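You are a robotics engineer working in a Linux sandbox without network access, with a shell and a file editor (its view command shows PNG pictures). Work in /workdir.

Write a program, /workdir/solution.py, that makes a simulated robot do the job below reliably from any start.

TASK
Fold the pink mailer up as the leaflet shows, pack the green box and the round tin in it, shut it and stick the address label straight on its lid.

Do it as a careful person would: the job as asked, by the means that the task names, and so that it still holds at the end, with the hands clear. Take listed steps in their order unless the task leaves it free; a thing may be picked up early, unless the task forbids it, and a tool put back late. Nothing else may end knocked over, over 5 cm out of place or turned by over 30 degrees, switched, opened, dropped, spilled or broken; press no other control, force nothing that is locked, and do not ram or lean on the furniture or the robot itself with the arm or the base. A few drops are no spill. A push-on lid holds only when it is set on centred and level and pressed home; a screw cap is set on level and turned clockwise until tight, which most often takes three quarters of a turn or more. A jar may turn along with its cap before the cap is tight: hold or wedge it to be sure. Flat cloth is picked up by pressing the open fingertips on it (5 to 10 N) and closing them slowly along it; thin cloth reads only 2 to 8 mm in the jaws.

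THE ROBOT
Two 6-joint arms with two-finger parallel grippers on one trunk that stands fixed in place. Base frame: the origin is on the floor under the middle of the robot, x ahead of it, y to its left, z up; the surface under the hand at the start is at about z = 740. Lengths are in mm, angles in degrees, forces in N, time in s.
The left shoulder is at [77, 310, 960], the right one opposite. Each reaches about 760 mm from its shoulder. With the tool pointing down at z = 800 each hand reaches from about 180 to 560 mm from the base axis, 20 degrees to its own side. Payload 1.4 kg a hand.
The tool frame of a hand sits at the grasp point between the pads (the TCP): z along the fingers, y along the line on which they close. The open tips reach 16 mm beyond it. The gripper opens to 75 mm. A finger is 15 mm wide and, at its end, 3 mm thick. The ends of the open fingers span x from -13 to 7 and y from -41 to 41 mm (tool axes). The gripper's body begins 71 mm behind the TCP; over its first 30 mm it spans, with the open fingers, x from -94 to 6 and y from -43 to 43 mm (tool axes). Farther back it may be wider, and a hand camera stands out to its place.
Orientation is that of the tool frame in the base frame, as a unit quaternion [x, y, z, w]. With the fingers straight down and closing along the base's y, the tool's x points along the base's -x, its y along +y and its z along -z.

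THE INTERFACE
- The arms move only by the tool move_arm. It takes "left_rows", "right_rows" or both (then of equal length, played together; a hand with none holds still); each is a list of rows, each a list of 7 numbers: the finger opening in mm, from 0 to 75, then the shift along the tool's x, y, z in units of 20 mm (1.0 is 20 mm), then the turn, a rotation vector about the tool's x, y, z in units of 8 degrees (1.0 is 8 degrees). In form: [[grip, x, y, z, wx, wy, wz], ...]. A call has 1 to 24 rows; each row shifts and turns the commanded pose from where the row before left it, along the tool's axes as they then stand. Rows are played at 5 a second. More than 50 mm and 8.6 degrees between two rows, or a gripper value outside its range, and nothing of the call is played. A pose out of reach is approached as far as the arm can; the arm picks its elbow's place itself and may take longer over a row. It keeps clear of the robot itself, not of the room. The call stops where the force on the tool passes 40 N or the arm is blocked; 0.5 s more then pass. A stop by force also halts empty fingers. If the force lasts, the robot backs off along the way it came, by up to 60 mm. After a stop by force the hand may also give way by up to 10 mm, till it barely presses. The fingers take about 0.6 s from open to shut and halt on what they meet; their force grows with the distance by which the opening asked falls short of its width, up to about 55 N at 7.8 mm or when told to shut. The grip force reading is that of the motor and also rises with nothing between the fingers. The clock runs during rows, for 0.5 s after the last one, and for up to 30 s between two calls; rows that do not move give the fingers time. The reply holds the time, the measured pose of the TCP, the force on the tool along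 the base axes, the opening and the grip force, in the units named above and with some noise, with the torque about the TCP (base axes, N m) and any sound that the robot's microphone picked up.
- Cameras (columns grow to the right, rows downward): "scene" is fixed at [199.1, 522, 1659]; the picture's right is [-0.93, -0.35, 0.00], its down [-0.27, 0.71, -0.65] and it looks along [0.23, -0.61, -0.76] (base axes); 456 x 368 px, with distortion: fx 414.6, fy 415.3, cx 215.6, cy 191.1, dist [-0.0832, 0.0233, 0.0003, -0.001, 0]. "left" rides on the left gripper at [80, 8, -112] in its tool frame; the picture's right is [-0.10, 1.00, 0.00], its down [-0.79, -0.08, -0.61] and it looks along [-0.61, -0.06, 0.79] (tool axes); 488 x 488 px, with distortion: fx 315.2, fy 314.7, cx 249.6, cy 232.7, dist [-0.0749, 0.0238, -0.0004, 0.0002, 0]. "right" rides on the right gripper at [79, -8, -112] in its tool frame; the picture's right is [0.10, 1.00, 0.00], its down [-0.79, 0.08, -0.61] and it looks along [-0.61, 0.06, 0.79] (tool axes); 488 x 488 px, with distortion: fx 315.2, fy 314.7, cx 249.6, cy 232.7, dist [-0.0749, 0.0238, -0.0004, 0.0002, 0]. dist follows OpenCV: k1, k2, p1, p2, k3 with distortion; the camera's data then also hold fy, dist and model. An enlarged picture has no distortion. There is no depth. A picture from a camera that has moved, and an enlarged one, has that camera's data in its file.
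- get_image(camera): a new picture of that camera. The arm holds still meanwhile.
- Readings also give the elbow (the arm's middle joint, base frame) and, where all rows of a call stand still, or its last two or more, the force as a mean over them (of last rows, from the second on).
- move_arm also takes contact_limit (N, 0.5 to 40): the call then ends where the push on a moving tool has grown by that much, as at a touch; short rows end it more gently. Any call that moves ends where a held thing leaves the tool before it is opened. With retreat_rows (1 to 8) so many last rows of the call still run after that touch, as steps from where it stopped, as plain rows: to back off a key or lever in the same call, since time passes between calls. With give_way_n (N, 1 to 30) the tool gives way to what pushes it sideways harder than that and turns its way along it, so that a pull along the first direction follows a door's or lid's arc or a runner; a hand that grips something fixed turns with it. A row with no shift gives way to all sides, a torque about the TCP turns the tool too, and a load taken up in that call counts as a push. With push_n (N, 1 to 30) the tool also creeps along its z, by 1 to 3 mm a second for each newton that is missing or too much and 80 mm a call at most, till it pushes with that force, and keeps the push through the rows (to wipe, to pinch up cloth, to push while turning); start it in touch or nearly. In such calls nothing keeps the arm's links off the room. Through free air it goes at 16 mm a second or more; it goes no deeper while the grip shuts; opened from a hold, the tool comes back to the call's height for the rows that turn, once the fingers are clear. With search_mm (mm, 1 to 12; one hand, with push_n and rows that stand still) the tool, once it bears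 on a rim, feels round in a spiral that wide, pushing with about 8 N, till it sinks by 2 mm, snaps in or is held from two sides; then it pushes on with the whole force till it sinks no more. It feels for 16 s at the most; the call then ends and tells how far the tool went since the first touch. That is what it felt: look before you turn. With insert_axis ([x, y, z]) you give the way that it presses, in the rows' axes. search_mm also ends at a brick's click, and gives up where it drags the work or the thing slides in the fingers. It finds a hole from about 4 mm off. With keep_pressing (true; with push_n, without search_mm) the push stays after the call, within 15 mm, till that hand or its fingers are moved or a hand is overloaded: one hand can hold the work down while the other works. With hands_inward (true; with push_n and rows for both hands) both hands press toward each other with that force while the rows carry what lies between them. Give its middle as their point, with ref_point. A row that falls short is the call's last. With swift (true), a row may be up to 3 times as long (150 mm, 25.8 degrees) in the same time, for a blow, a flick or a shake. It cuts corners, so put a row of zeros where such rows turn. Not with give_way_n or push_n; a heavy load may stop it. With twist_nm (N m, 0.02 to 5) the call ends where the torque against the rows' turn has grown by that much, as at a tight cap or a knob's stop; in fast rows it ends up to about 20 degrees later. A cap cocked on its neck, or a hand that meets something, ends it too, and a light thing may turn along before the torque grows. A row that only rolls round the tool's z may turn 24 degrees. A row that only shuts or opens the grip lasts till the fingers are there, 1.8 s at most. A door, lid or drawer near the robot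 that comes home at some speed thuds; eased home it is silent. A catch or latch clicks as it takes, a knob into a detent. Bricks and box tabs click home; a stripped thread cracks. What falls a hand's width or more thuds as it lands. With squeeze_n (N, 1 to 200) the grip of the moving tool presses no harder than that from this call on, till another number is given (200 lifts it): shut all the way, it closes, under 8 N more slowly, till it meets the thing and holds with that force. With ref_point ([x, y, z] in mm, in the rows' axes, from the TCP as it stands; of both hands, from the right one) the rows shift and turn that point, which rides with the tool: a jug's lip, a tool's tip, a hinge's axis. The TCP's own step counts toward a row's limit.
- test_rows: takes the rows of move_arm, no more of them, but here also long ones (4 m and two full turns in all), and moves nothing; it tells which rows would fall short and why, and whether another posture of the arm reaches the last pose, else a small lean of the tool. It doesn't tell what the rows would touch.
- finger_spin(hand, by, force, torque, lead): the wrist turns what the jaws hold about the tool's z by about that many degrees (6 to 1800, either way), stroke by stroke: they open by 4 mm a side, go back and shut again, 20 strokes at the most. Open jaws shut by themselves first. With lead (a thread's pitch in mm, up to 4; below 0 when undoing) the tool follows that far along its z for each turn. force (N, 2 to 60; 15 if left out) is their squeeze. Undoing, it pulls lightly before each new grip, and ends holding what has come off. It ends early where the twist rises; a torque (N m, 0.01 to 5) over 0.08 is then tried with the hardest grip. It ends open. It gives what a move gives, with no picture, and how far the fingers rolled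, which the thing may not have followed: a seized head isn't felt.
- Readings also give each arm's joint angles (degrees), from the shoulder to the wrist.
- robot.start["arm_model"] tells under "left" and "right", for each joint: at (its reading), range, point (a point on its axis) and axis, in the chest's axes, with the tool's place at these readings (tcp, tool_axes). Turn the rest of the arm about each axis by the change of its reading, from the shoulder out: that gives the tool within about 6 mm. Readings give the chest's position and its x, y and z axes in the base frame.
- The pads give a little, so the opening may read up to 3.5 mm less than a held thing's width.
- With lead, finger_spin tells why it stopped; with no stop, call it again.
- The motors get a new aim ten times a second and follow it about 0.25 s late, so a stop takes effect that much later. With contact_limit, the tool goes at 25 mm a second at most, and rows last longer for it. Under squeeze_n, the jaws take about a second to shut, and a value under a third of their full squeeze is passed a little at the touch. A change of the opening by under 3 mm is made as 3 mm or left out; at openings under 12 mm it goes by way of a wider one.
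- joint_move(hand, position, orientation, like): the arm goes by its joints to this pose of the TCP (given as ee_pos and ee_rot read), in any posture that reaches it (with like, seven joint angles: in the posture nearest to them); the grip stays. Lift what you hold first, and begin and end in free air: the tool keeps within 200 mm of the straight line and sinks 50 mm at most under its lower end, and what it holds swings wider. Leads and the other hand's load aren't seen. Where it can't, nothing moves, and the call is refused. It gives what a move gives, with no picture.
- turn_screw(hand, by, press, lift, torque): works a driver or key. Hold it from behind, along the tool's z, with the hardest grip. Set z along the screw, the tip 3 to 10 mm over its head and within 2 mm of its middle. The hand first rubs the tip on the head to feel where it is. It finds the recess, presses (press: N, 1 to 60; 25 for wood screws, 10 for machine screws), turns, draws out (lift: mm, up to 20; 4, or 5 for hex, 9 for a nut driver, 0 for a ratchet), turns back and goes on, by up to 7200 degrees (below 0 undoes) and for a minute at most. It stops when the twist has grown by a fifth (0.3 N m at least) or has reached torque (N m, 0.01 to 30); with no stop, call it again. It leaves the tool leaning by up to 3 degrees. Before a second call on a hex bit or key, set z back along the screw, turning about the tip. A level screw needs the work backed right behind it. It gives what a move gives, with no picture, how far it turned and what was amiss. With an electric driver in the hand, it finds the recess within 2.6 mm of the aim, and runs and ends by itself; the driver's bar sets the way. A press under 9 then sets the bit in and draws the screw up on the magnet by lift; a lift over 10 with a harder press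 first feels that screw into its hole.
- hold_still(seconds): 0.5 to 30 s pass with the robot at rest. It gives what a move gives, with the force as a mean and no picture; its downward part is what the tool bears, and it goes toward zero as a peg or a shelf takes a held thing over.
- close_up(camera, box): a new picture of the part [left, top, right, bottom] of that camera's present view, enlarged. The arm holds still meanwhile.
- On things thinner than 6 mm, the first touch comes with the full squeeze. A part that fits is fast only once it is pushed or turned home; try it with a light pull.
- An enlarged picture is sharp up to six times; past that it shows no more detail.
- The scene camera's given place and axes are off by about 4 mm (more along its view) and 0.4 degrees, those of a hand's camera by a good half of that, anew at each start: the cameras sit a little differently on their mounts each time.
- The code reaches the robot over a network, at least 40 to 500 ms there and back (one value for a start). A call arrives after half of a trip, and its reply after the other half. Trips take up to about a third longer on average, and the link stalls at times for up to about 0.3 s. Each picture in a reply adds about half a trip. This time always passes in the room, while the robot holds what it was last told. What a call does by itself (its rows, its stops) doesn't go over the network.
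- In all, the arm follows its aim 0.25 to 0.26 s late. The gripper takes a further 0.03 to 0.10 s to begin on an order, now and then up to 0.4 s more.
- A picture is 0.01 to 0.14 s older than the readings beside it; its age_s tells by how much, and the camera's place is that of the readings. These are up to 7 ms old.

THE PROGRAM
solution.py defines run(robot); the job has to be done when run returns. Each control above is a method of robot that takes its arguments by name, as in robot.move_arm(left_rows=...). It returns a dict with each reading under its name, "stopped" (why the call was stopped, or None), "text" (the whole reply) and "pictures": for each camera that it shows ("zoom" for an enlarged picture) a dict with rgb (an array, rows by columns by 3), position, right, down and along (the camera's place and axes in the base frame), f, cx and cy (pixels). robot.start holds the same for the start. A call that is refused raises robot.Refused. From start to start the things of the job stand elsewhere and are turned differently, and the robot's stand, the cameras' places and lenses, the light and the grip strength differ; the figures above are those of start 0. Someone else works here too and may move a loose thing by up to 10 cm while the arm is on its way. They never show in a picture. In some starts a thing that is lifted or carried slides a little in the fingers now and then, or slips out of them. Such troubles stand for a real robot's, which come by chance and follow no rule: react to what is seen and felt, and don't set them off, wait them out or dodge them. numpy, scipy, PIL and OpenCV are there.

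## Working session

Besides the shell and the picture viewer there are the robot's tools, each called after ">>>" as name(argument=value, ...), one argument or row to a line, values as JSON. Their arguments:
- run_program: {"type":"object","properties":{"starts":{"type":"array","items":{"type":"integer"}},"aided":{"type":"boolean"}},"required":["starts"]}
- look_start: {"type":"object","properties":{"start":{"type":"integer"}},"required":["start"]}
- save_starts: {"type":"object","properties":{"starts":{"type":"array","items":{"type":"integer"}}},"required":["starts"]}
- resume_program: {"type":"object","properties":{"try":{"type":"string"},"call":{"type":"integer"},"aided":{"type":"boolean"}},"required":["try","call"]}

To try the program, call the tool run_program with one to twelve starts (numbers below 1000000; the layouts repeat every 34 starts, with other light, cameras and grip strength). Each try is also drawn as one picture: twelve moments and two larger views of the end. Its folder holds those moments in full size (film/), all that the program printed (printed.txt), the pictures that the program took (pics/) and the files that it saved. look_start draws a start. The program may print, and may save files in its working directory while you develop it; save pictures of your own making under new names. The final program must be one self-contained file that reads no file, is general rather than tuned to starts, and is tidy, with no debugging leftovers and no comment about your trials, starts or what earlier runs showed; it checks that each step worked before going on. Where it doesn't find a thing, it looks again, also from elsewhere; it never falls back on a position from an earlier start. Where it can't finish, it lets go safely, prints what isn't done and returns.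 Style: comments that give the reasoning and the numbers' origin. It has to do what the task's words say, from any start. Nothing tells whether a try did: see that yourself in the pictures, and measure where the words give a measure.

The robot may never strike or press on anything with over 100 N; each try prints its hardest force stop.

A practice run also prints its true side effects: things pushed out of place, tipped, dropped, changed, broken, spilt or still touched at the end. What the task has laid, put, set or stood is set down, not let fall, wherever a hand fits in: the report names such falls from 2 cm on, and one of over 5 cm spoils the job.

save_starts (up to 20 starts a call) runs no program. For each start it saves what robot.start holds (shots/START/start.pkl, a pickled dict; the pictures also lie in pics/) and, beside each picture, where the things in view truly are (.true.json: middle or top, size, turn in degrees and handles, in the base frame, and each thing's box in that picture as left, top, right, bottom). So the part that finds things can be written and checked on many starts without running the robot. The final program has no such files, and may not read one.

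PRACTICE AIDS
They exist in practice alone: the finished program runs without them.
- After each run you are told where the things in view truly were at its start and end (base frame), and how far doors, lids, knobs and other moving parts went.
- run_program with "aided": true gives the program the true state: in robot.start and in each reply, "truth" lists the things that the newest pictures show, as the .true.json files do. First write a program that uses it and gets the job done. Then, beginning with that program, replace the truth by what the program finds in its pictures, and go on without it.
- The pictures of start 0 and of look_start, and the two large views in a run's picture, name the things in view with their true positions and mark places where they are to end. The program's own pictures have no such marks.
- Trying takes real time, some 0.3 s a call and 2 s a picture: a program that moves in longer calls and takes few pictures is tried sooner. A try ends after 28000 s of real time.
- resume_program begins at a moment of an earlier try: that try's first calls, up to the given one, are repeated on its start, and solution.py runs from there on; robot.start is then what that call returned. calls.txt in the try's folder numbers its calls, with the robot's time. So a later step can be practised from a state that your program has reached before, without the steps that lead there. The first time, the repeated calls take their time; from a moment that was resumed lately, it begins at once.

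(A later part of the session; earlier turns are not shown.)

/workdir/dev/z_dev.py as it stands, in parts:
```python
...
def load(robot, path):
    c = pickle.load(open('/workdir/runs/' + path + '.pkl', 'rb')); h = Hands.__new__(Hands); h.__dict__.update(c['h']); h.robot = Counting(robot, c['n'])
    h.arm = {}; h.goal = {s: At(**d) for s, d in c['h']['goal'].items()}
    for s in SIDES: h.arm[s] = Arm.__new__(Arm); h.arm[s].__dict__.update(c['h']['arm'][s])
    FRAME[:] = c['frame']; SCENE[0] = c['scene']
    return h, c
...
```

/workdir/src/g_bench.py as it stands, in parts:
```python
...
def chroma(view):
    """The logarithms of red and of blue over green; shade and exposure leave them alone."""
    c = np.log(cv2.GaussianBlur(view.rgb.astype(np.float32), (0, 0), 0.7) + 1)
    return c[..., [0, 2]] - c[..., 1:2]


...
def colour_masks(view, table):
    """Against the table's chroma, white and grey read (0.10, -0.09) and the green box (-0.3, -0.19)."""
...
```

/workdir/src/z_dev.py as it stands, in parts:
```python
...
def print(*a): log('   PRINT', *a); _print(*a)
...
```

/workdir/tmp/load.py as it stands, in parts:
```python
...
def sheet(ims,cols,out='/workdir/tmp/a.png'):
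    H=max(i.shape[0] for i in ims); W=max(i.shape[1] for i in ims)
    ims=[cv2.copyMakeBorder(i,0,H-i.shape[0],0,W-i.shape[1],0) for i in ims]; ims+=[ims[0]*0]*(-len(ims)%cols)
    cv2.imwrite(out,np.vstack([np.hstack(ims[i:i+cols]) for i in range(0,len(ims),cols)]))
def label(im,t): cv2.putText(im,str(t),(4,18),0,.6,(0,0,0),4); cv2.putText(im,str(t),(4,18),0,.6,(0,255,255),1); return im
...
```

```bash
cd /workdir; cat src/h_ways.py; python3 - <<'E'
exec(open('tmp/load.py').read())
ims=[label(cv2.imread(f'runs/109_start359/v{n:03d}.jpg'),n) for n in (134,136,164,168,173,175)]
sheet(ims,3,'/workdir/tmp/a.png')
ims=[label(cv2.imread(f'runs/109_start349/pics/{n}_right.png'),n) for n in ('057','064','066','557','559','563')]
sheet(ims,3,'/workdir/tmp/b.png')
E
```

```text
# ---------------------------------------------------------------------------- the hands' ways
# All are given for the left hand in the mailer's axes; the right hand does the mirror image.
# A crease keeps only a little over half of the angle it was bent to, so each is bent well past
# where it is to stay, and held there some seconds.

def along(angle):
    """The direction this far up from the u axis."""
    return vec(cosd(angle), 0, sind(angle))


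def aside(angle):
    """The direction this far up from the v axis."""
    return vec(0, cosd(angle), sind(angle))


def touch(point, R, grip, finger, push=(0, 0, 0)):
    """One fingertip at the point: finger 1 is the rear or outer one, -1 the other."""
    arm = finger * grip / 2 * R[:, 1]
    return At(point - arm, R, grip, push, cross(arm, push))


BACK_CREASE, FRONT_CREASE, LID_CREASE = vec(54, 0, 1.4), vec(-54, 0, 1.4), vec(54, 0, 59.4)
WALL, LID = 58.0, 104.0  # height of the walls, length of the lid


def on_base(wall, press=0.0):
    """Holds the base down, clear of the other hand that raises this wall. While the lid swings over
    the base, the hand stands on the side flap instead."""
    u, v, az, pitch, grip = {"back": (2, 50, 90, 15, 50), "front": (22, 58, 90, 42, 38), "lid": (-15, 174, 180, 10, 36)}[wall]
    return At((u, v, 6 - press / 8), held(az, pitch), grip, (0, 0, -press))


def pinch(press, tilt=0.0):
    """Lifts the lid of the flat blank by a good 10 degrees, which is as far as friction can be trusted.
    One fingertip presses the base, the other squeezes against the back ear's cut edge, and the hand
    leans over the first. The ear bends up too, so the hand is skewed by 11 degrees to bite with the
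    finger's outer corner, which the rising edge cannot slip under.
    Gives the hand's place with open jaws, and the leaning way."""
    edge, across, hold = vec(107.5, 99, CARD / 2), rz(11)[:, 0], -press * UP  # the hand flexes 2 mm beyond it
    inner, upright = edge + UP * CARD / 2 - 70 * across, ry(1.5 + tilt) @ held(101, 3)
    way = []
    for angle, grip in zip(np.linspace(3, 19, 6), (62, 59, 59, 56, 56, 56)):
        span = BACK_CREASE + ry(-angle) @ (edge - BACK_CREASE) - inner
        Q = ry(-1 - atand(span[2], span[0]))
        jaws = Q @ across * (span @ Q @ across) / 2
        way.append(At(inner + jaws - 2 * UP, Q @ upright, grip, hold, cross(-jaws, hold) + cross(span, 2 * along(90 + angle))))
    return At(inner + 37.5 * across - 5 * UP, upright, 75, hold, cross(-20 * across, hold)), way


def under_lid(back, force=1.0, v=62.0, under=1.4):
    """The lower finger under the lid from the side, with `force` times what it takes to hold the back
    wall at this angle. It reaches past the wing, whose crease is too weak to bear the load. As the lid
    rises the hand rolls, until its jaws stand astride the lid. The lid's own crease gives some 10 degrees."""
    lid = back + force * np.interp(back, [12, 45], [0, 10])
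    slant, dip = (np.interp(lid, [12, 40, 65, 85], values) for values in ([-20, 10, 35, 45], [38, 28, 12, 0]))
    point = BACK_CREASE + WALL * along(back) + 64 * along(lid) + under * along(lid - 90) + [0, v, 0]
    return touch(point, ry(-lid) @ rz(-slant) @ held(180, 0, dip - 90), np.interp(lid, [35, 85], [60, 45]), 1,
                 force * np.interp(back, [12, 80], [1, 2.2]) * along(lid + 90))


def on_lid(back, grip, lid=None, press=0.0, bend=0.0):
    """Astride the lid's middle, the back wall and the lid at these angles to the table. The hand presses
    down the wall and bends its foot (N mm); it does both at the lid's crease, which so stays straight."""
    lid, crease = back if lid is None else lid, BACK_CREASE + WALL * along(back) + [0, 20, 0]
    tip, push = crease + 62 * along(lid) + [0, 42, 0], bend / WALL * along(back + 90) - press * along(back)
    return At(tip, held(90, 45, lid - 90), grip, push, cross(crease - tip, push))


def before_front(angle, force, gap=0.0):
    """The front finger's pad under the front wall's edge, and from 90 degrees on its tip on the wall."""
    depth, lean, pitch, grip = (np.interp(angle, [30, 55, 90, 135], values) for values in
                                ([29, 18, 15, 15], [-40, -14, 2, 10], [20, 35, 35, 35], [75, 50, 36, 36]))
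    face, way, finger = along(90 - angle), along(-lean), along(90 - lean)
    point = FRONT_CREASE + [0, 35, 0] + 57.5 * along(180 - angle) - 1.4 * face - gap * way
    point -= depth * (finger if angle < 90 + lean else along(180 - angle))
    way = way + np.clip((face @ finger) / (face @ way), -0.8, 0.8) * finger  # friction carries the rest
    return touch(point, held(90, pitch, -lean), grip, -1, force * way / (way @ face))


def on_front(grip, press=0.0, angle=88):
    """Astride the upright front wall, near its top."""
    return At(FRONT_CREASE + [0, 45, 0] + 36 * along(180 - angle), held(90, 42, 90 - angle), grip, (0, 0, -press))


def behind_flap(flap, mailer, angle, force=0.0, gap=0.0, reach=38):
    """The shut fingers behind an ear or the wing, `reach` from its crease, to sweep it inward."""
    if flap == "wing":
        root, face, R = LID_CREASE + [0, 77, 55], along(180), held(90, 60)
    else:
        lean, back = np.interp(angle, [0, 70], [5, 0]), flap == "back ear"
        wall = mailer.folds["back"] if back else 180 - mailer.folds["front"]
        root = (BACK_CREASE + 10 * along(wall) if back else FRONT_CREASE + 14 * along(wall)) + [0, 85, 0]
        face, R = along(wall + (90 if back else -90)), held(110, 50, lean) if back else held(90, 32, lean)
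    out, way = face * sind(angle) + aside(0) * cosd(angle), face * cosd(angle) - aside(0) * sind(angle)
    tip = root + reach * out - (gap + np.interp(angle, [0, 45], [3.9, 6.4])) * way
    return At((*tip[:2], max(tip[2], 12)), R, 0, force * way * [1, 1, 0])  # the finger's corner is 5 mm lower


def way_behind(flap, mailer, angle):
    """The way in along the flap's back; an ear's leads down past the side flap."""
    beyond = behind_flap(flap, mailer, angle - 8, gap=11, reach=73)
    return [beyond.off(0, 0, z) for z in ((15, 5) if flap == "wing" else (65, 22))] + [behind_flap(flap, mailer, angle - 8, gap=11)]


def before_wing(back, force=0.0, lid=90, wing=0):
    """The shut fingers come from above before the wing of the raised lid, and push it this far back."""
    return At((50 + 108 * cosd(lid) / sind(lid) - 49 * sind(wing) + back, 77 + 39 * cosd(wing), 108), held(90, 25), 0, (force, 0, 0))


SIDE_CREASE = vec(0, 88.3, 1.4)


def outer_finger(v, z, lean, grip, push=(0, 0), u=-26, pitch=17, finger=1):
    """For the side wall the hand comes from the front and leans outward; push is inward and upward."""
    return touch(vec(u, v, z), held(180, pitch, -lean), grip, finger, (0, -push[0], push[1]))


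def under_side(outer, reach, depth, lean, grip, force=0.0, **where):
    """The outer finger's pad under the side flap, `reach` from its crease, the tip `depth` further in."""
    point = SIDE_CREASE + reach * aside(outer) + 1.4 * aside(outer - 90) - depth * aside(max(outer, 90 - lean))
    return outer_finger(*point[1:], lean, grip, force * vec(sind(outer), cosd(outer)), **where)


def on_side(outer, top, grip, force=0.0, pitch=19):
    """Astride the side flap at the strip that becomes the wall's top."""
    tip = SIDE_CREASE + WALL * aside(outer) + 2.8 * aside(outer + top) - [28, 0, 0]
    return At(tip, held(180, pitch, outer + top - 90), grip, force * aside(outer - 90))


# The outer finger stands the outer wall up while the inner one bends the flap over into the box;
# then the jaws close on both walls, and the inner wall's tabs go home in the base's slots.
ROLL_UP = [outer_finger(178, 120, 35, 10, finger=-1), outer_finger(180, 92, 42, 20, finger=-1),
           outer_finger(160, 66, 46, 40, finger=-1), outer_finger(153, 28, 46, 50),
           under_side(44, WALL, 15, 46, 50, 1), under_side(60, WALL, 12, 46, 50, 2),
           under_side(75, WALL, 11, 44, 50, 2.5, pitch=20), under_side(90, WALL, 10, 38, 48, 3, u=-20, pitch=22)]
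ROLL_IN = [outer_finger(90, z, lean, grip, push, u=-20, pitch=22) for z, lean, grip, push in (
    (45, 20, 44, (2, -2)), (36, 8, 44, (1, -2)), (26, 0, 37, (0, -1.5)), (14, 0, 32, (0, 0)), (14, 0, 20, (0, 0)), (15, 0, 10, (0, 0)))]


def on_roll(z, grip, press=0.0):
    return At((-17, 85, z), held(180, 21), grip, (0, 0, -press))


def on_tuck(tuck, grip, press=0.0, share=0.0, pitch=15):
    """Astride the tuck flap of the upright lid. With share 1 the hand bends the tuck's crease with
    250 N mm, and leans on the lid so that the lid's own crease stays as it is."""
    lid = 90 + 6 * share
    ridge = LID_CREASE + [0, 26, 0] + LID * along(lid)
    tip, push = ridge + 35 * along(lid + tuck), -press * along(lid) - share * along(lid + 90)
    return At(tip, held(90, pitch, lid + tuck - 90), grip, push, cross(ridge - tip, push) - [0, 250 * share, 0])


def over_ridge(lid, tuck, lean, grip, on_tuck=0.0, on_lid=0.0, squeezed=0.0, reach=36):
    """The jaws over the ridge between lid and tuck, the front fingertip on the tuck. It gives both
    creases these torques (N mm), until the jaws' squeeze takes the tuck's over (squeezed = 1)."""
    bearing = 90 + lid + tuck
    point = LID_CREASE + [0, 26, 0] + LID * along(90 + lid) + reach * along(bearing) + 1.4 * along(bearing - 90)
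    across = on_tuck / reach
    lengthwise = (on_lid - across * (reach + LID * cosd(tuck))) / (LID * sind(max(tuck, 20)))
    at = touch(point, held(90, 15, lean), grip, -1, (1 - squeezed) * (across * along(bearing + 90) + lengthwise * along(bearing)))
    return at.but(push=at.push - UP * squeezed * on_lid / max(54 - at.tip[0], 40))


def atop_lid(lid, lean, grip, force):
    """The rear fingertip on the lid, 72 mm from its crease."""
    point = LID_CREASE + [0, 26, 0] + 72 * along(90 + lid) + 1.4 * along(lid)
    return touch(point, held(90, 15, lean), grip, 1, force * along(180 + lid))


# The tuck must point back at the lid by 115 degrees or so to pass inside the front wall.
SHUTTING = [[over_ridge(6, 50, 0, 60, 60, 110), over_ridge(12, 62, 0, 60, 150, 200), over_ridge(18, 76, 0, 60, 230, 230),
             over_ridge(25, 95, -2, 52, 250, 250)],
            [over_ridge(28, 112, -2, 42, 220, 250, 0.5, 32)] + [over_ridge(34, 118, 2, 34, 220, 230, 1, 32)] * 2,
            [over_ridge(lid, tuck, lean, 34, 250, 200, 1, 32) for lid, tuck, lean in ((48, 118, 16), (60, 118, 28), (71, 116, 36))],
            [atop_lid(72, 25, 48, 3.5), atop_lid(74, 5, 60, 4), atop_lid(80, -4, 60, 4)], [atop_lid(90, -6, 60, 7)]]


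def at_label(depth, z, grip, lean=60):
    """In the label's axes: the fingertips this far in from its near edge, the hand laid back."""
    return At((depth - 40, 0, z), held(90, 0, lean), grip)
```

View /workdir/tmp/a.png

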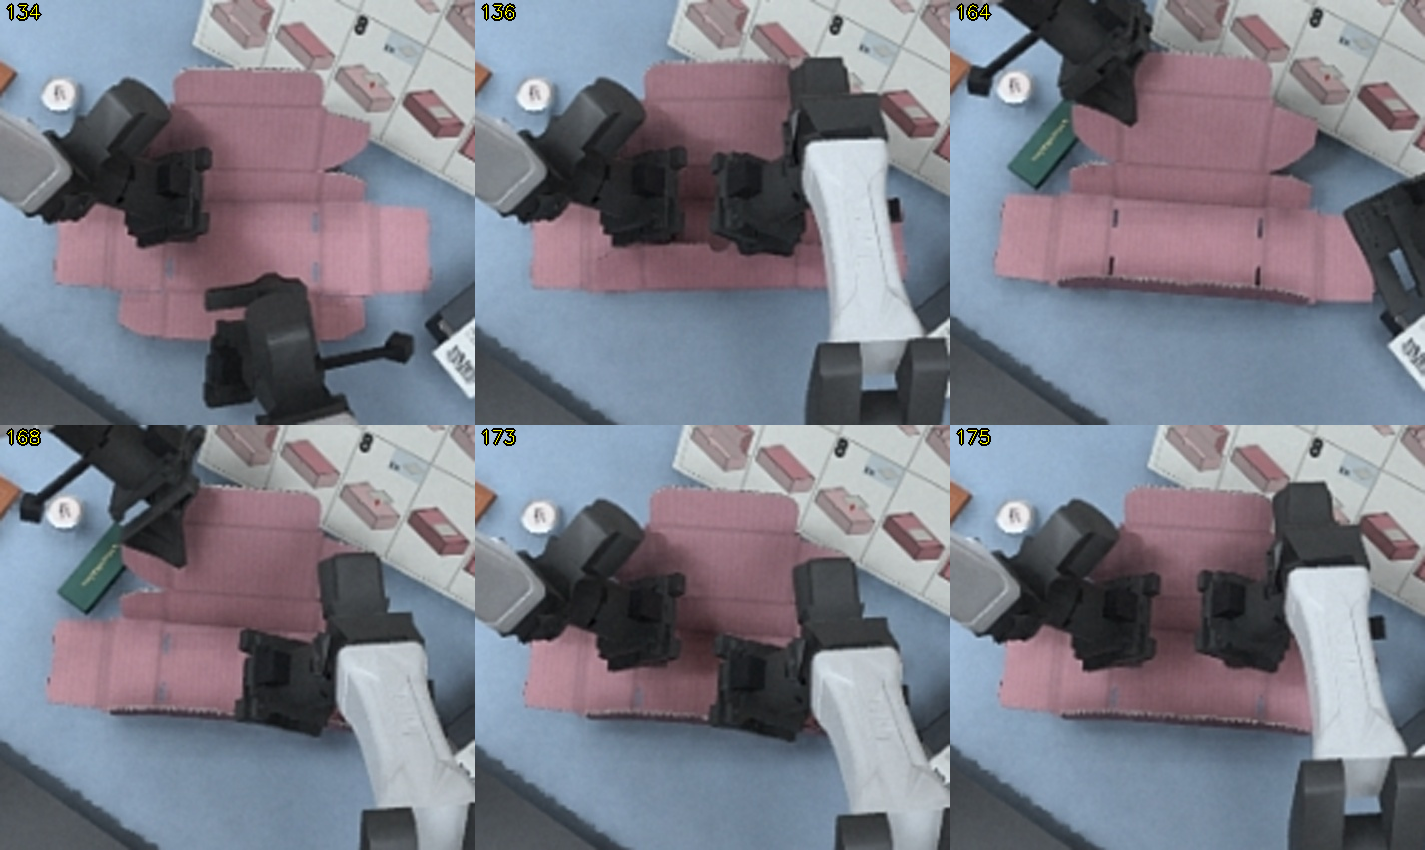

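View /workdir/tmp/b.png

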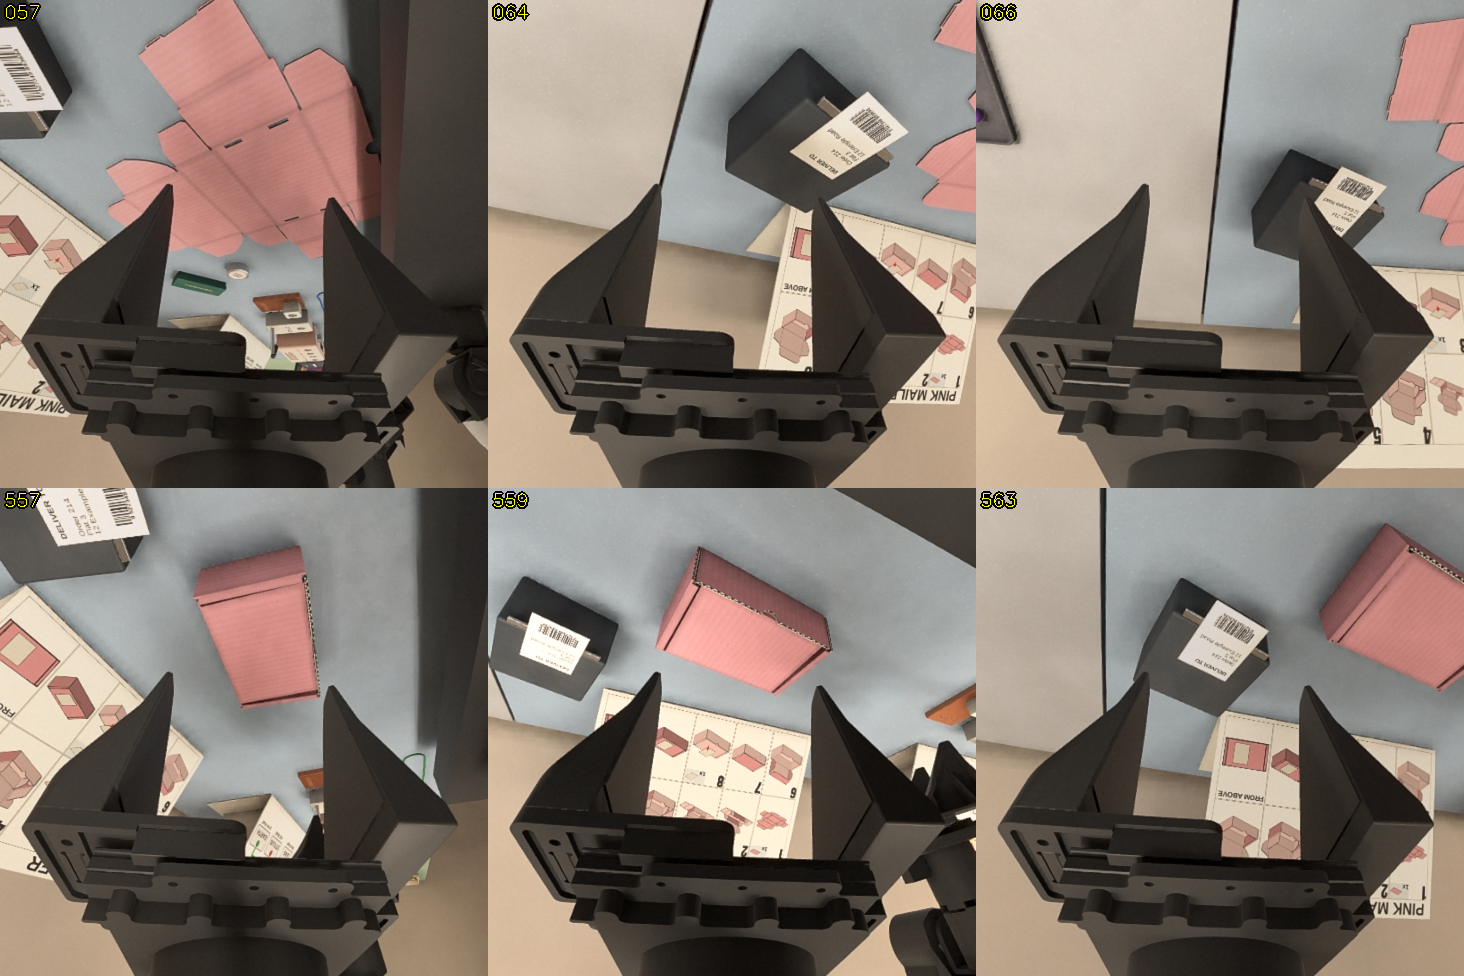

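```bash
cd /workdir; sed -n 1,75p src/d_see.py; cat runs/109_start349/pics/563_right.json | head -c 900; cat > tmp/lab1.py <<'E'
exec(open('tmp/load.py').read())
import pickle
class Any:
    pass
class U(pickle.Unpickler):
    def persistent_load(s,k):
        if isinstance(k,tuple): return None
        return None if k=='robot' else globals().get(k,Any)
j,d=U(open('runs/109_start349/ck14.pkl','rb')).load()
print(j.table)
ims=[]
for n in ('064','559','563','565'):
    rgb=cv2.imread(f'runs/109_start349/pics/{n}_right.png')[...,::-1].copy()
    class V: pass
    v=V(); v.rgb=rgb; v.pink=np.zeros(rgb.shape[:2],bool)
    m=colour_masks(v,j.table['right'])
    red,blue=np.moveaxis(chroma(v)-j.table['right'],-1,0); light=cv2.GaussianBlur(rgb[...,1],(0,0),.7).astype(float)
    bare=(np.hypot(red,blue)<.065)&(light>85); print(n,bare.sum(),np.median(light[bare]))
    ims+= [label(rgb[...,::-1].copy(),n), cv2.cvtColor((m['label']*255).astype(np.uint8),cv2.COLOR_GRAY2BGR)]
    for (x,y) in {'064':[(340,140),(385,110)],'559':[(45,150),(70,170)],'563':[(225,165),(250,120),(245,190)],'565':[]}[n]: print('  ',x,y,red[y,x],blue[y,x],light[y,x])
sheet(ims,4)
E
python3 tmp/lab1.py
```

```text
# ---------------------------------------------------------------------------- seeing

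def sample(image, pixels, outside=0.0):
    return map_coordinates(image, np.moveaxis(pixels[..., ::-1], -1, 0), order=1, cval=outside)


def pick(mask, pixels):
    """The mask's values at the nearest pixels; 0 outside the picture."""
    k = (pixels + 1.5).clip(0, np.array(mask.shape[::-1]) + 1).astype(int)
    return np.pad(mask, 1)[k[..., 1], k[..., 0]]


class View:
    """A picture, the place of its camera, and the robot's spheres that may hide things in it."""

    def __init__(self, picture, robot):
        self.rgb = np.asarray(picture["rgb"])
        self.eye = np.array(picture["position"], float)
        self.R = Rotation.from_matrix(np.array([picture[k] for k in ("right", "down", "along")]).T).as_matrix()
        self.focal = vec(picture["f"], picture.get("fy", picture["f"]))
        self.middle = vec(picture["cx"], picture["cy"])
        self.dist = np.array(picture.get("dist", np.zeros(5)), float)
        self.robot = robot
        # Red plus blue over green tells the board from the table, the wall and white paper
        # in any light: it reads 0.19 to 0.35 of red plus green on the board and under 0.06 on those.
        # In an overexposed picture red cannot pass 255, which leaves less of the difference.
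        r, g, b = cv2.split(cv2.GaussianBlur(self.rgb.astype(np.float32), (0, 0), 0.7))
        self.tint = r + b - 2 * g
        room = 0.62 * np.maximum(255 - g, 9)
        self.pink = (self.tint > np.minimum(0.115 * (r + g), room)) & (r - g > np.minimum(18, room)) & (b > 0.8 * g)
        # The gripper, the stand and the feeder are nearly black, and may hide the board's edge.
        dark = cv2.erode(((np.maximum(r, g) < 85) & ~self.pink).astype(np.uint8), np.ones((5, 5)))
        self.dark = cv2.dilate(dark, np.ones((13, 13))) > 0
        # What a pixel says for the mailer being there: 1 if it is pink, 0 if the robot may be in the way.
        hidden = self.dark.astype(np.uint8)
        for pixel, depth, radius in zip(self.project(robot[:, :3]), (robot[:, :3] - self.eye) @ self.R[:, 2], robot[:, 3]):
            if depth > 25:
                cv2.circle(hidden, pixel.astype(int).tolist(), int(self.focal[0] * (radius + 4) / depth), 1, -1)
        self.votes = np.where(self.pink, 1, hidden.astype(np.int8) - 1).astype(np.int8)
        self.border = self.tree = None

    def project(self, points):
        d = (points - self.eye) @ self.R
        xy = (d[..., :2] / np.maximum(d[..., 2:], 1e-3)).clip(-1.5, 1.5)
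        k1, k2, p1, p2, _ = self.dist
        r2 = (xy ** 2).sum(-1, keepdims=True)
        xy = xy * (1 + k1 * r2 + k2 * r2 ** 2 + 2 * (xy @ [p2, p1])[..., None]) + r2 * [p2, p1]
        return xy * self.focal + self.middle

    def onto(self, pixels, z):
        """The points at height z that these pixels show."""
        xy = cv2.undistortPoints(((pixels - self.middle) / self.focal).reshape(-1, 1, 2), np.eye(3), self.dist)
        rays = np.c_[xy[:, 0], np.ones(len(xy))] @ self.R.T
        return self.eye + rays * (z - self.eye[2]) / np.minimum(rays[:, 2:], -1e-3)

    def within(self, pixels):
        return ((pixels > 3) & (pixels < np.array(self.rgb.shape[1::-1]) - 4)).all(-1)

    def sees(self, points, margin=5):
        """Which points are in the picture, and not behind the robot or within margin of its outline."""
        rays, centres = points - self.eye, self.robot[:, :3] - self.eye
        along = unit(rays) @ centres.T
        near = (centres ** 2).sum(1) - along ** 2 < (self.robot[:, 3] + margin * np.minimum(along / 200, 1)) ** 2
        pixels = self.project(points)
        return self.within(pixels) & ~pick(self.dark, pixels) & ~(near & (along > 25) & (along < norm(rays)[:, None] + 5)).any(1)

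    def contour(self):
        """The border of the pink, to a part of a pixel: points and ways out of it."""
        if self.border is None:
            mask = self.pink.astype(np.uint8)
            pixels = np.argwhere((mask > cv2.erode(mask, cv2.getStructuringElement(cv2.MORPH_CROSS, (3, 3)))) & ~self.dark)[:, ::-1]
            soft = cv2.GaussianBlur(mask.astype(np.float32), (0, 0), 1.3)
            ways = -unit(np.stack([cv2.Sobel(soft, -1, *d)[pixels[:, 1], pixels[:, 0]] for d in ((1, 0), (0, 1))], -1))
{"position": [246.1, -229.0, 1083.4], "right": [-0.2896, 0.9543, -0.0749], "down": [0.6148, 0.2454, 0.7495], "along": [0.7336, 0.1711, -0.6577], "f": 315.2, "cx": 249.6, "cy": 232.7, "fy": 314.7, "dist": [-0.0749, 0.0238, -0.0004, 0.0002, 0], "model": "radial", "age_s": 0.029}{'left': array([-0.07,  0.04], dtype=float32), 'right': array([-0.02, -0.01], dtype=float32)}
064 43998 161.0
   340 140 0.09047413 -0.10027027 219.0
   385 110 0.071125984 -0.059085846 218.0
559 83248 169.0
   45 150 0.050864697 -0.05882883 241.0
   70 170 0.031377316 -0.03908968 249.0
563 60853 147.0
   225 165 0.057275772 -0.027112484 213.0
   250 120 0.058725357 -0.018479347 213.0
   245 190 0.05904007 -0.03706169 203.0
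565 88670 167.0
```

View /workdir/tmp/a.png

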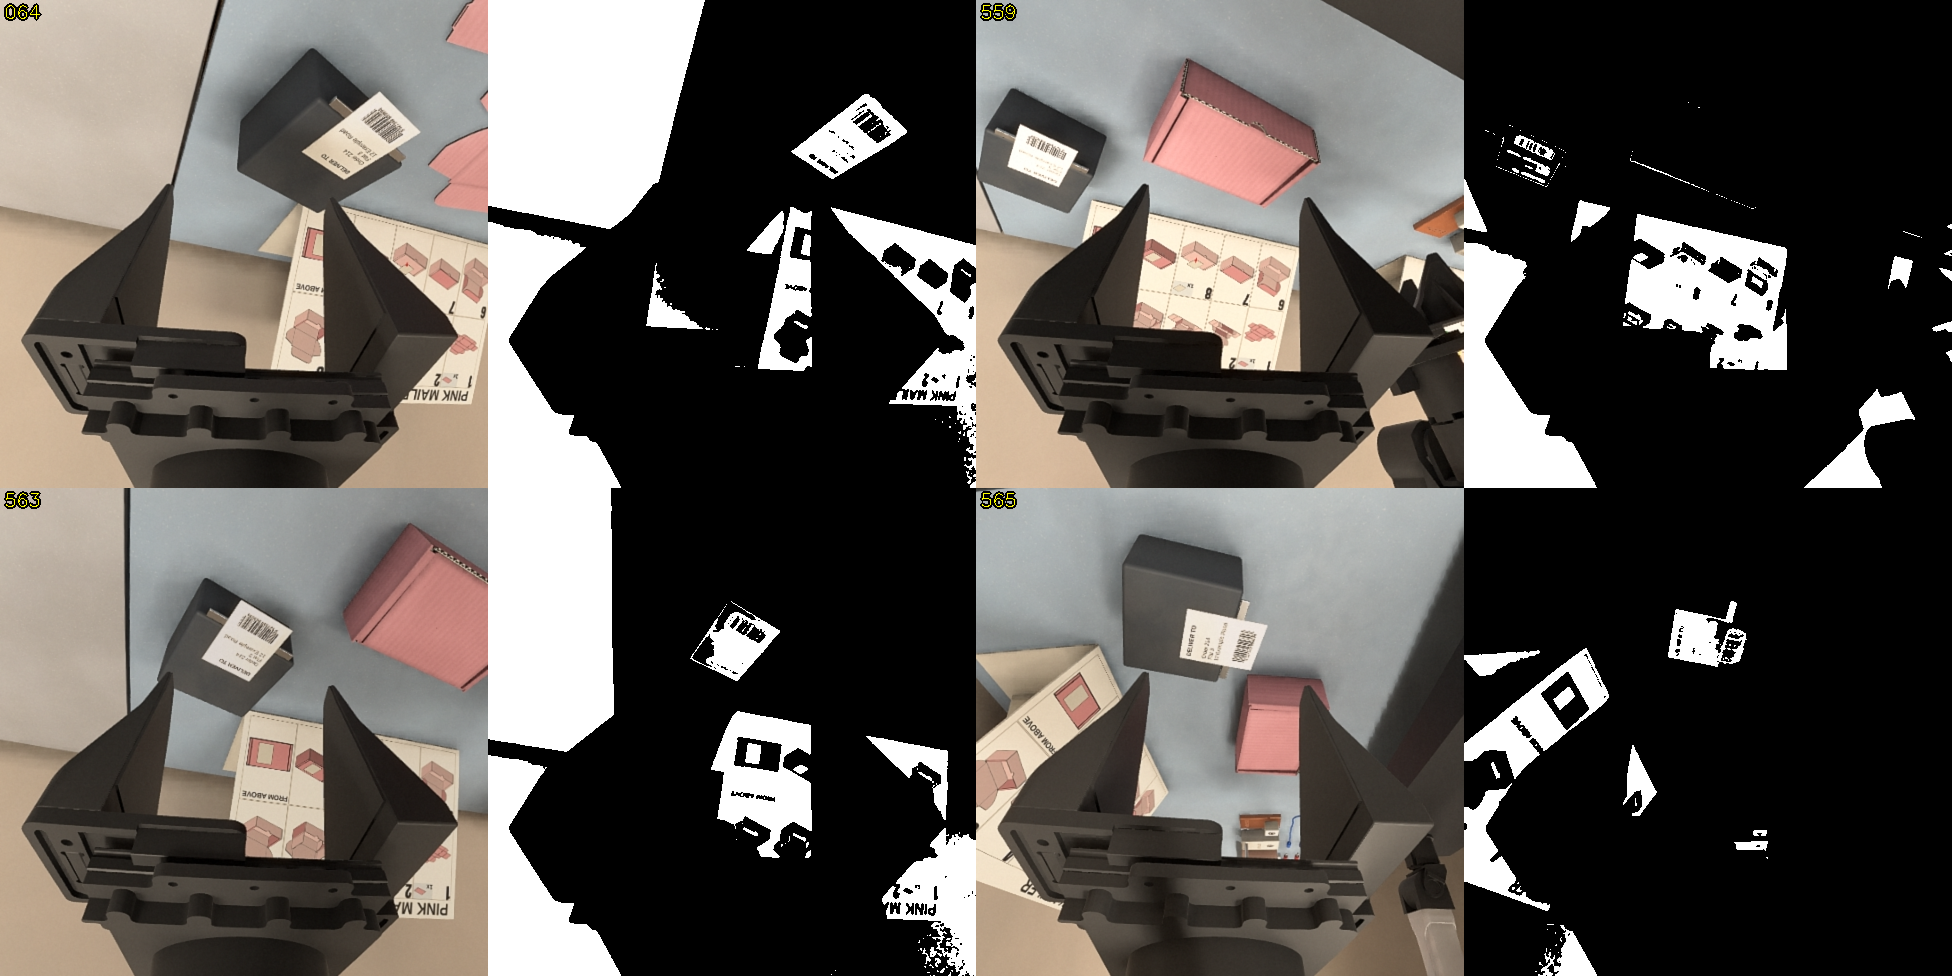

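```bash
cd /workdir; for r in runs/109_* runs/108_*; do echo $r $(stat -c '%y' $r/ck0.pkl $r/ck5.pkl $r/log.txt 2>/dev/null| cut -c12-19 | tr '\n' ' ') $(grep -c . $r/calls.txt) $(ls $r/pics | grep -c png) $(grep "END" $r/log.txt); done; tail -5 runs/109_start381/calls.txt | cut -c1-200; cat src/i_worker.py
```

```text
runs/109_start340 03:13:27 03:26:16 04:23:09 553 154 #553 953.3 ===== END @551 cpu 62
runs/109_start346 03:13:58 03:25:20 04:06:46 448 130 #448 700.2 ===== END @446 cpu 48
runs/109_start349 03:13:21 03:27:23 04:23:49 593 186
runs/109_start359 03:14:31 03:24:06 235 68
runs/109_start365 03:13:52 03:25:27 04:06:54 457 128 #457 700.4 ===== END @455 cpu 47
runs/109_start369 03:14:50 03:28:31 04:16:58 456 128 #456 943.7 ===== END @454 cpu 48
runs/109_start370 03:13:11 03:26:29 04:11:28 486 136 #486 782.0 ===== END @484 cpu 54
runs/109_start372 03:14:09 03:33:21 04:17:58 552 159 #552 923.3 ===== END @550 cpu 66
runs/109_start381 03:14:30 03:32:16 04:21:26 589 169 #589 933.5 ===== END @587 cpu 79
runs/109_start385 03:14:18 03:26:05 04:08:17 463 128 #463 720.5 ===== END @461 cpu 48
runs/109_start386 03:13:25 03:25:35 04:13:11 502 139 #502 781.9 ===== END @500 cpu 57
runs/109_start390 03:13:53 03:26:06 04:07:21 461 130 #461 716.6 ===== END @459 cpu 49
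runs/108_start347 02:32:46 02:35:19 93 40
runs/108_start348 02:31:53 02:44:03 02:59:38 427 116 #427 769.0 ===== END @425 cpu 38
runs/108_start351 02:33:28 02:46:10 03:01:03 403 111
runs/108_start352 02:32:20 02:44:49 02:59:55 462 122 #462 749.3 ===== END @460 cpu 45
runs/108_start353 02:33:15 02:44:28 03:02:24 479 124 #479 858.3 ===== END @477 cpu 43
runs/108_start356 02:32:17 02:44:01 02:57:24 415 116
runs/108_start358 02:31:40 02:44:09 02:58:05 417 114 #417 705.3 ===== END @415 cpu 39
runs/108_start360 02:32:47 02:44:32 03:01:21 442 120 #442 818.0 ===== END @440 cpu 42
runs/108_start361 02:33:11 02:44:50 03:00:17 441 125 #441 760.7 ===== END @439 cpu 40
runs/108_start362 02:31:57 02:44:52 03:02:09 434 115 #434 850.8 ===== END @432 cpu 40
runs/108_start363 02:31:49 02:45:20 02:59:16 447 123 #447 759.4 ===== END @445 cpu 40
runs/108_start364 02:33:08 02:44:17 03:00:14 471 137 #471 749.8 ===== END @469 cpu 52
585 930.7 s move_arm
586 931.9 s move_arm
587 933.5 s move_arm
588 933.6 s get_image
589 933.9 s get_image


# ---------------------------------------------------------------------------- getting about

def mirrored(side, az, pitch=0.0, lean=0.0):
    """held() for the left hand, or its mirror image for the right."""
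    return held(SIGN[side] * az, pitch, SIGN[side] * lean)


def shortfall(value, wanted):
    return np.maximum(wanted - value, 0)


class Worker:
    """The hands, with what is known of the mailer and the bench, and safe ways to move them."""

    def __init__(self, robot):
        self.hands, self.mailer = Hands(robot), None
        self.bench = Bench(np.full(len(Bench.CELLS), 90.0))
        self.load = {side: np.zeros((0, 4)) for side in SIDES}  # spheres of what a hand holds, in its axes

    def gaps(self, side, q, grip):
        """An arm's gaps to the table, the stand, the other arm, the bench's things and the mailer."""
        chain = self.hands.arm[side].real(q)
        spheres = np.concatenate([arm_at(chain, grip), carried(self.load[side], *chain[:2])], 1)
        return np.stack([(spheres[..., 2] - spheres[..., 3]).min(1) - TABLE,
                         body_gap(self.hands.arm[side].chain(q)),
                         sphere_gap(spheres, self.hands.spheres(OTHER[side])) - 10,
                         self.bench.gap(spheres),
                         self.mailer.gap(spheres) if self.mailer else np.full(len(q), 99)], 1)

    def play(self, tracks, **options):
        """Plays tracks to their end. Card that springs out of the jaws stops a call like a thing that is
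        lost; then both hands take their ways up again, and the pictures tell later what came of it.
        A hand that is stopped while it presses hard on purpose goes on more gently."""
        hands = self.hands
        for _ in range(4):
            ways = {side: tracks[side].way if side in tracks else [hands.goal[side]] for side in SIDES}
            left, why = hands.play(tracks, **options)
            if not why:
                for side in tracks:
                    if not hands.goal[side].push.any() and not hands.short and self.gaps(side, hands.joints(side)[None], [hands.width(side)]).min() > 3:
                        hands.retrim(side)
                return
            if re.search("blocked|force", why) and any(norm(stack(track.way, "push")).max() > 12 for track in tracks.values()):
                ways |= {side: [at.but(push=0.75 * at.push, twist=0.75 * at.twist) for at in ways[side]] for side in tracks}
            elif "left the tool" not in why:
                break
            done = max(len(track.way) for track in tracks.values()) - left
            tracks = {side: hands.track(side, way[min(done, len(way) - 1):], 200) for side, way in ways.items()}
        raise Failed(why)

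    def go(self, side, way, speed=120, **options):
        self.play({side: self.hands.track(side, way, speed)}, **options)

    def haul(self, side, at, speed, within):
        """Goes to a point against friction. What the soft arm falls short by is added to its aim."""
        lead = np.zeros(3)
        for _ in range(4):
            self.go(side, [at.but(tip=at.tip + lead)], speed)
            miss = (at.tip - self.hands.pose(side)[0]) * [1, 1, 0]
            if norm(miss) < within:
                break
            lead += miss * min(1, 15 / norm(miss))

    def travel(self, side, goal):
        """Takes a hand through free air, by its joints: directly, or by a detour if that is clearer."""
        hands, arm, start = self.hands, self.hands.arm[side], self.hands.goal[side]
        best = None
        for x, y, z in ((0, 0, 0), (0, 0, 50), (0, 60, 40), (0, 0, 120), (0, 130, 70), (50, 60, 100), (-60, 60, 110),
                        (0, 70, 190), (0, 200, 140), (60, 0, 200), (-100, 0, 80), (-120, 60, 150), (-150, 160, 120)):
            detour = [start.off(x, SIGN[side] * y, z), goal.off(x, SIGN[side] * y, z)]
            for vias in ([detour[:1], detour[1:], detour] if z else [[]]):
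                way = [start] + vias + [goal]
                corners = arm.solve(stack(way, "tip"), stack(way, "R"))
                if vias and arm.margin(corners[1:-1]).min() < 2:
                    continue
                # A row takes at most 45 mm, or 11 degrees of a joint.
                steps = np.maximum(norm(np.diff(stack(way, "tip"), axis=0)) / 45, np.abs(np.diff(corners, axis=0)).max(1) / 11)
                marks = np.r_[0, np.cumsum(np.ceil(steps + 1e-3))]
                rows = np.arange(marks[-1] + 1)
                q = np.stack([np.interp(rows, marks, joint) for joint in corners.T], 1)
                grip = np.interp(rows, [0, marks[-1]], [start.grip, goal.grip])
                # 25 mm all round, but near its ends no more than they have.
                gaps = self.gaps(side, q, grip)
                wanted = np.minimum(np.minimum(gaps[0] + 5 * rows[:, None], gaps[-1] + 5 * rows[::-1, None]) - 3, 25)
                lack = shortfall(gaps, wanted).max()
                if best is None or len(rows) + 1.5 * lack < best[0]:
                    best = len(rows) + 1.5 * lack, lack, q[1:], grip[1:], shortfall(gaps, np.minimum(wanted, 0)).max()
            if best[1] < 4:
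                break
        _, _, q, grip, clash = best
        if clash > 5 or arm.margin(q[-1]) < -8:
            raise Failed(f"the {side} hand has no free way to {np.round(goal.tip)}")
        p, R = arm.real(q)[:2]
        self.play({side: Track(arm, [At(*pose) for pose in zip(p + TIP * R[..., 2], R, grip)][:-1] + [goal.off()], q)})
        if side in hands.adrift:
            hands.anchor(side)

    def face(self, side, target, az, pitch, lean=0, distance=340):
        """Takes a hand to a free pose, as near to this one as may be, from which its camera sees the
        target. The gripper fills the picture's lower part, so the aim is 24 degrees off the tool's axis."""
        k = grid([0, -20, 20], [1, 0.6, 0.2], [1, 0.85, 1.2], [0, -60, 60], [0, 60, 120])
        R = mirrored(side, az + k[:, 0], pitch * k[:, 1], lean * k[:, 1])
        tips = target + np.c_[k[:, 3], SIGN[side] * k[:, 4], 0 * k[:, 4]]
        tips -= apply(R, vec(80, 0, -112 - TIP) + np.outer(distance * k[:, 2], [-0.41, 0, 0.91]))
        q = self.hands.arm[side].solve(tips, R)
        cost = np.abs(k - k[0]) @ [0.15, 10, 15, 0.06, 0.06] + 3 * shortfall(self.hands.arm[side].margin(q), 8)
        near = cost.argsort()[:60]
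        lack = shortfall(self.gaps(side, q[near], np.full(len(near), 75.0)), 25).sum(1)
        best = near[(cost[near] + 2 * lack).argmin()]
        with suppress(Failed):  # the view from where the hand gets to may still serve
            self.travel(side, At(tips[best], R[best], 75))

    def park(self, side):
        self.travel(side, At((270, 390 * SIGN[side], TABLE + 220), mirrored(side, 180, 8), 75))

    def find_blank(self):
        """Looks for the flat blank all over the bench with both hands' cameras, if need be from
        several places. Gives the sights that show it."""
        places = grid(np.arange(170, 500, 22), np.arange(-220, 240, 22), np.arange(-56, 57, 8))
        for x, y, az in ((300, 210, 105), (240, 230, 135), (370, 230, 95), (300, 330, 95)):
            for side in sorted(SIDES, key=lambda side: SIGN[side] * self.hands.goal[side].tip[1]):
                self.travel(side, At((x, SIGN[side] * y, TABLE + 230), mirrored(side, az, 10), 75))
            views = [self.hands.view(side) for side in SIDES]
            for view in views:
                self.mailer = search([view], Mailer((0, 0, TABLE), np.eye(3)), places)
                if self.sight(view)[1].support > 0.7:
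                    return [self.sight(view) for view in views]
        raise Failed("the flat mailer is nowhere to be seen")

    def sight(self, view):
        """A hand's view with the flat blank fitted to it, free in all six ways."""
        guess = search([view], self.mailer, around(self.mailer.place, 40, 8, 6, 3))
        return view, fit([view], guess, free=(25, 25, 25, 5, 5, 5), gates=(20, 16, 12, 9, 6, 4, 3, 2, 1.5))

    def settle(self, sights):
        """Calibrates the arms with these sights, and fits the blank to each of them anew."""
        place, misfits = calibrate(self.hands.arm, [s for s in sights if s[1].support > 0.6], self.mailer.place)
        self.mailer = self.mailer.placed(*place)
        for k, (view, _) in enumerate(sights):
            view.eye, view.R = self.hands.arm[view.side].camera(view.joints, view.mount)
            sights[k] = view, fit([view], self.mailer, free=(25, 25, 25, 5, 5, 5))
        for side in SIDES:
            self.hands.goal[side] = At(*self.hands.pose(side), self.hands.goal[side].grip)
        return misfits

    def learn_arms(self):
        """The hands lie degrees off from where the motors read them. The flat blank is a pattern of known
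        size, so views of it from postures like those of the work tell the joints' errors."""
        hands, sights = self.hands, self.find_blank()
        self.settle(sights)
        self.bench = Bench(90 + 2 * ((Bench.CELLS - self.mailer.at(270, 0, 0)) @ self.mailer.R[:, 0]).clip(0))

        def watch(sides):
            for side in sides:
                self.face(side, self.mailer.at(30, 60 * SIGN[side], 0), 115, 18, distance=380)

        for side in SIDES:
            self.park(OTHER[side])
            for pose in ((90, 32, -28), (100, 3, -35), (60, 12, 5), (90, 32, 35), (100, 0, 45), (135, 10, 15),
                         (180, 8, 30), (185, 22, 0), (180, 12, -42)):
                self.face(side, self.mailer.at(45, 0, 0), *pose)
                sights.append(self.sight(hands.view(side)))
            self.settle(sights)
        self.park("right")
        watch(SIDES)
        sights += [self.sight(hands.view(side)) for side in SIDES]
        self.settle(sights)
        return sights, self.settle(sights)
```

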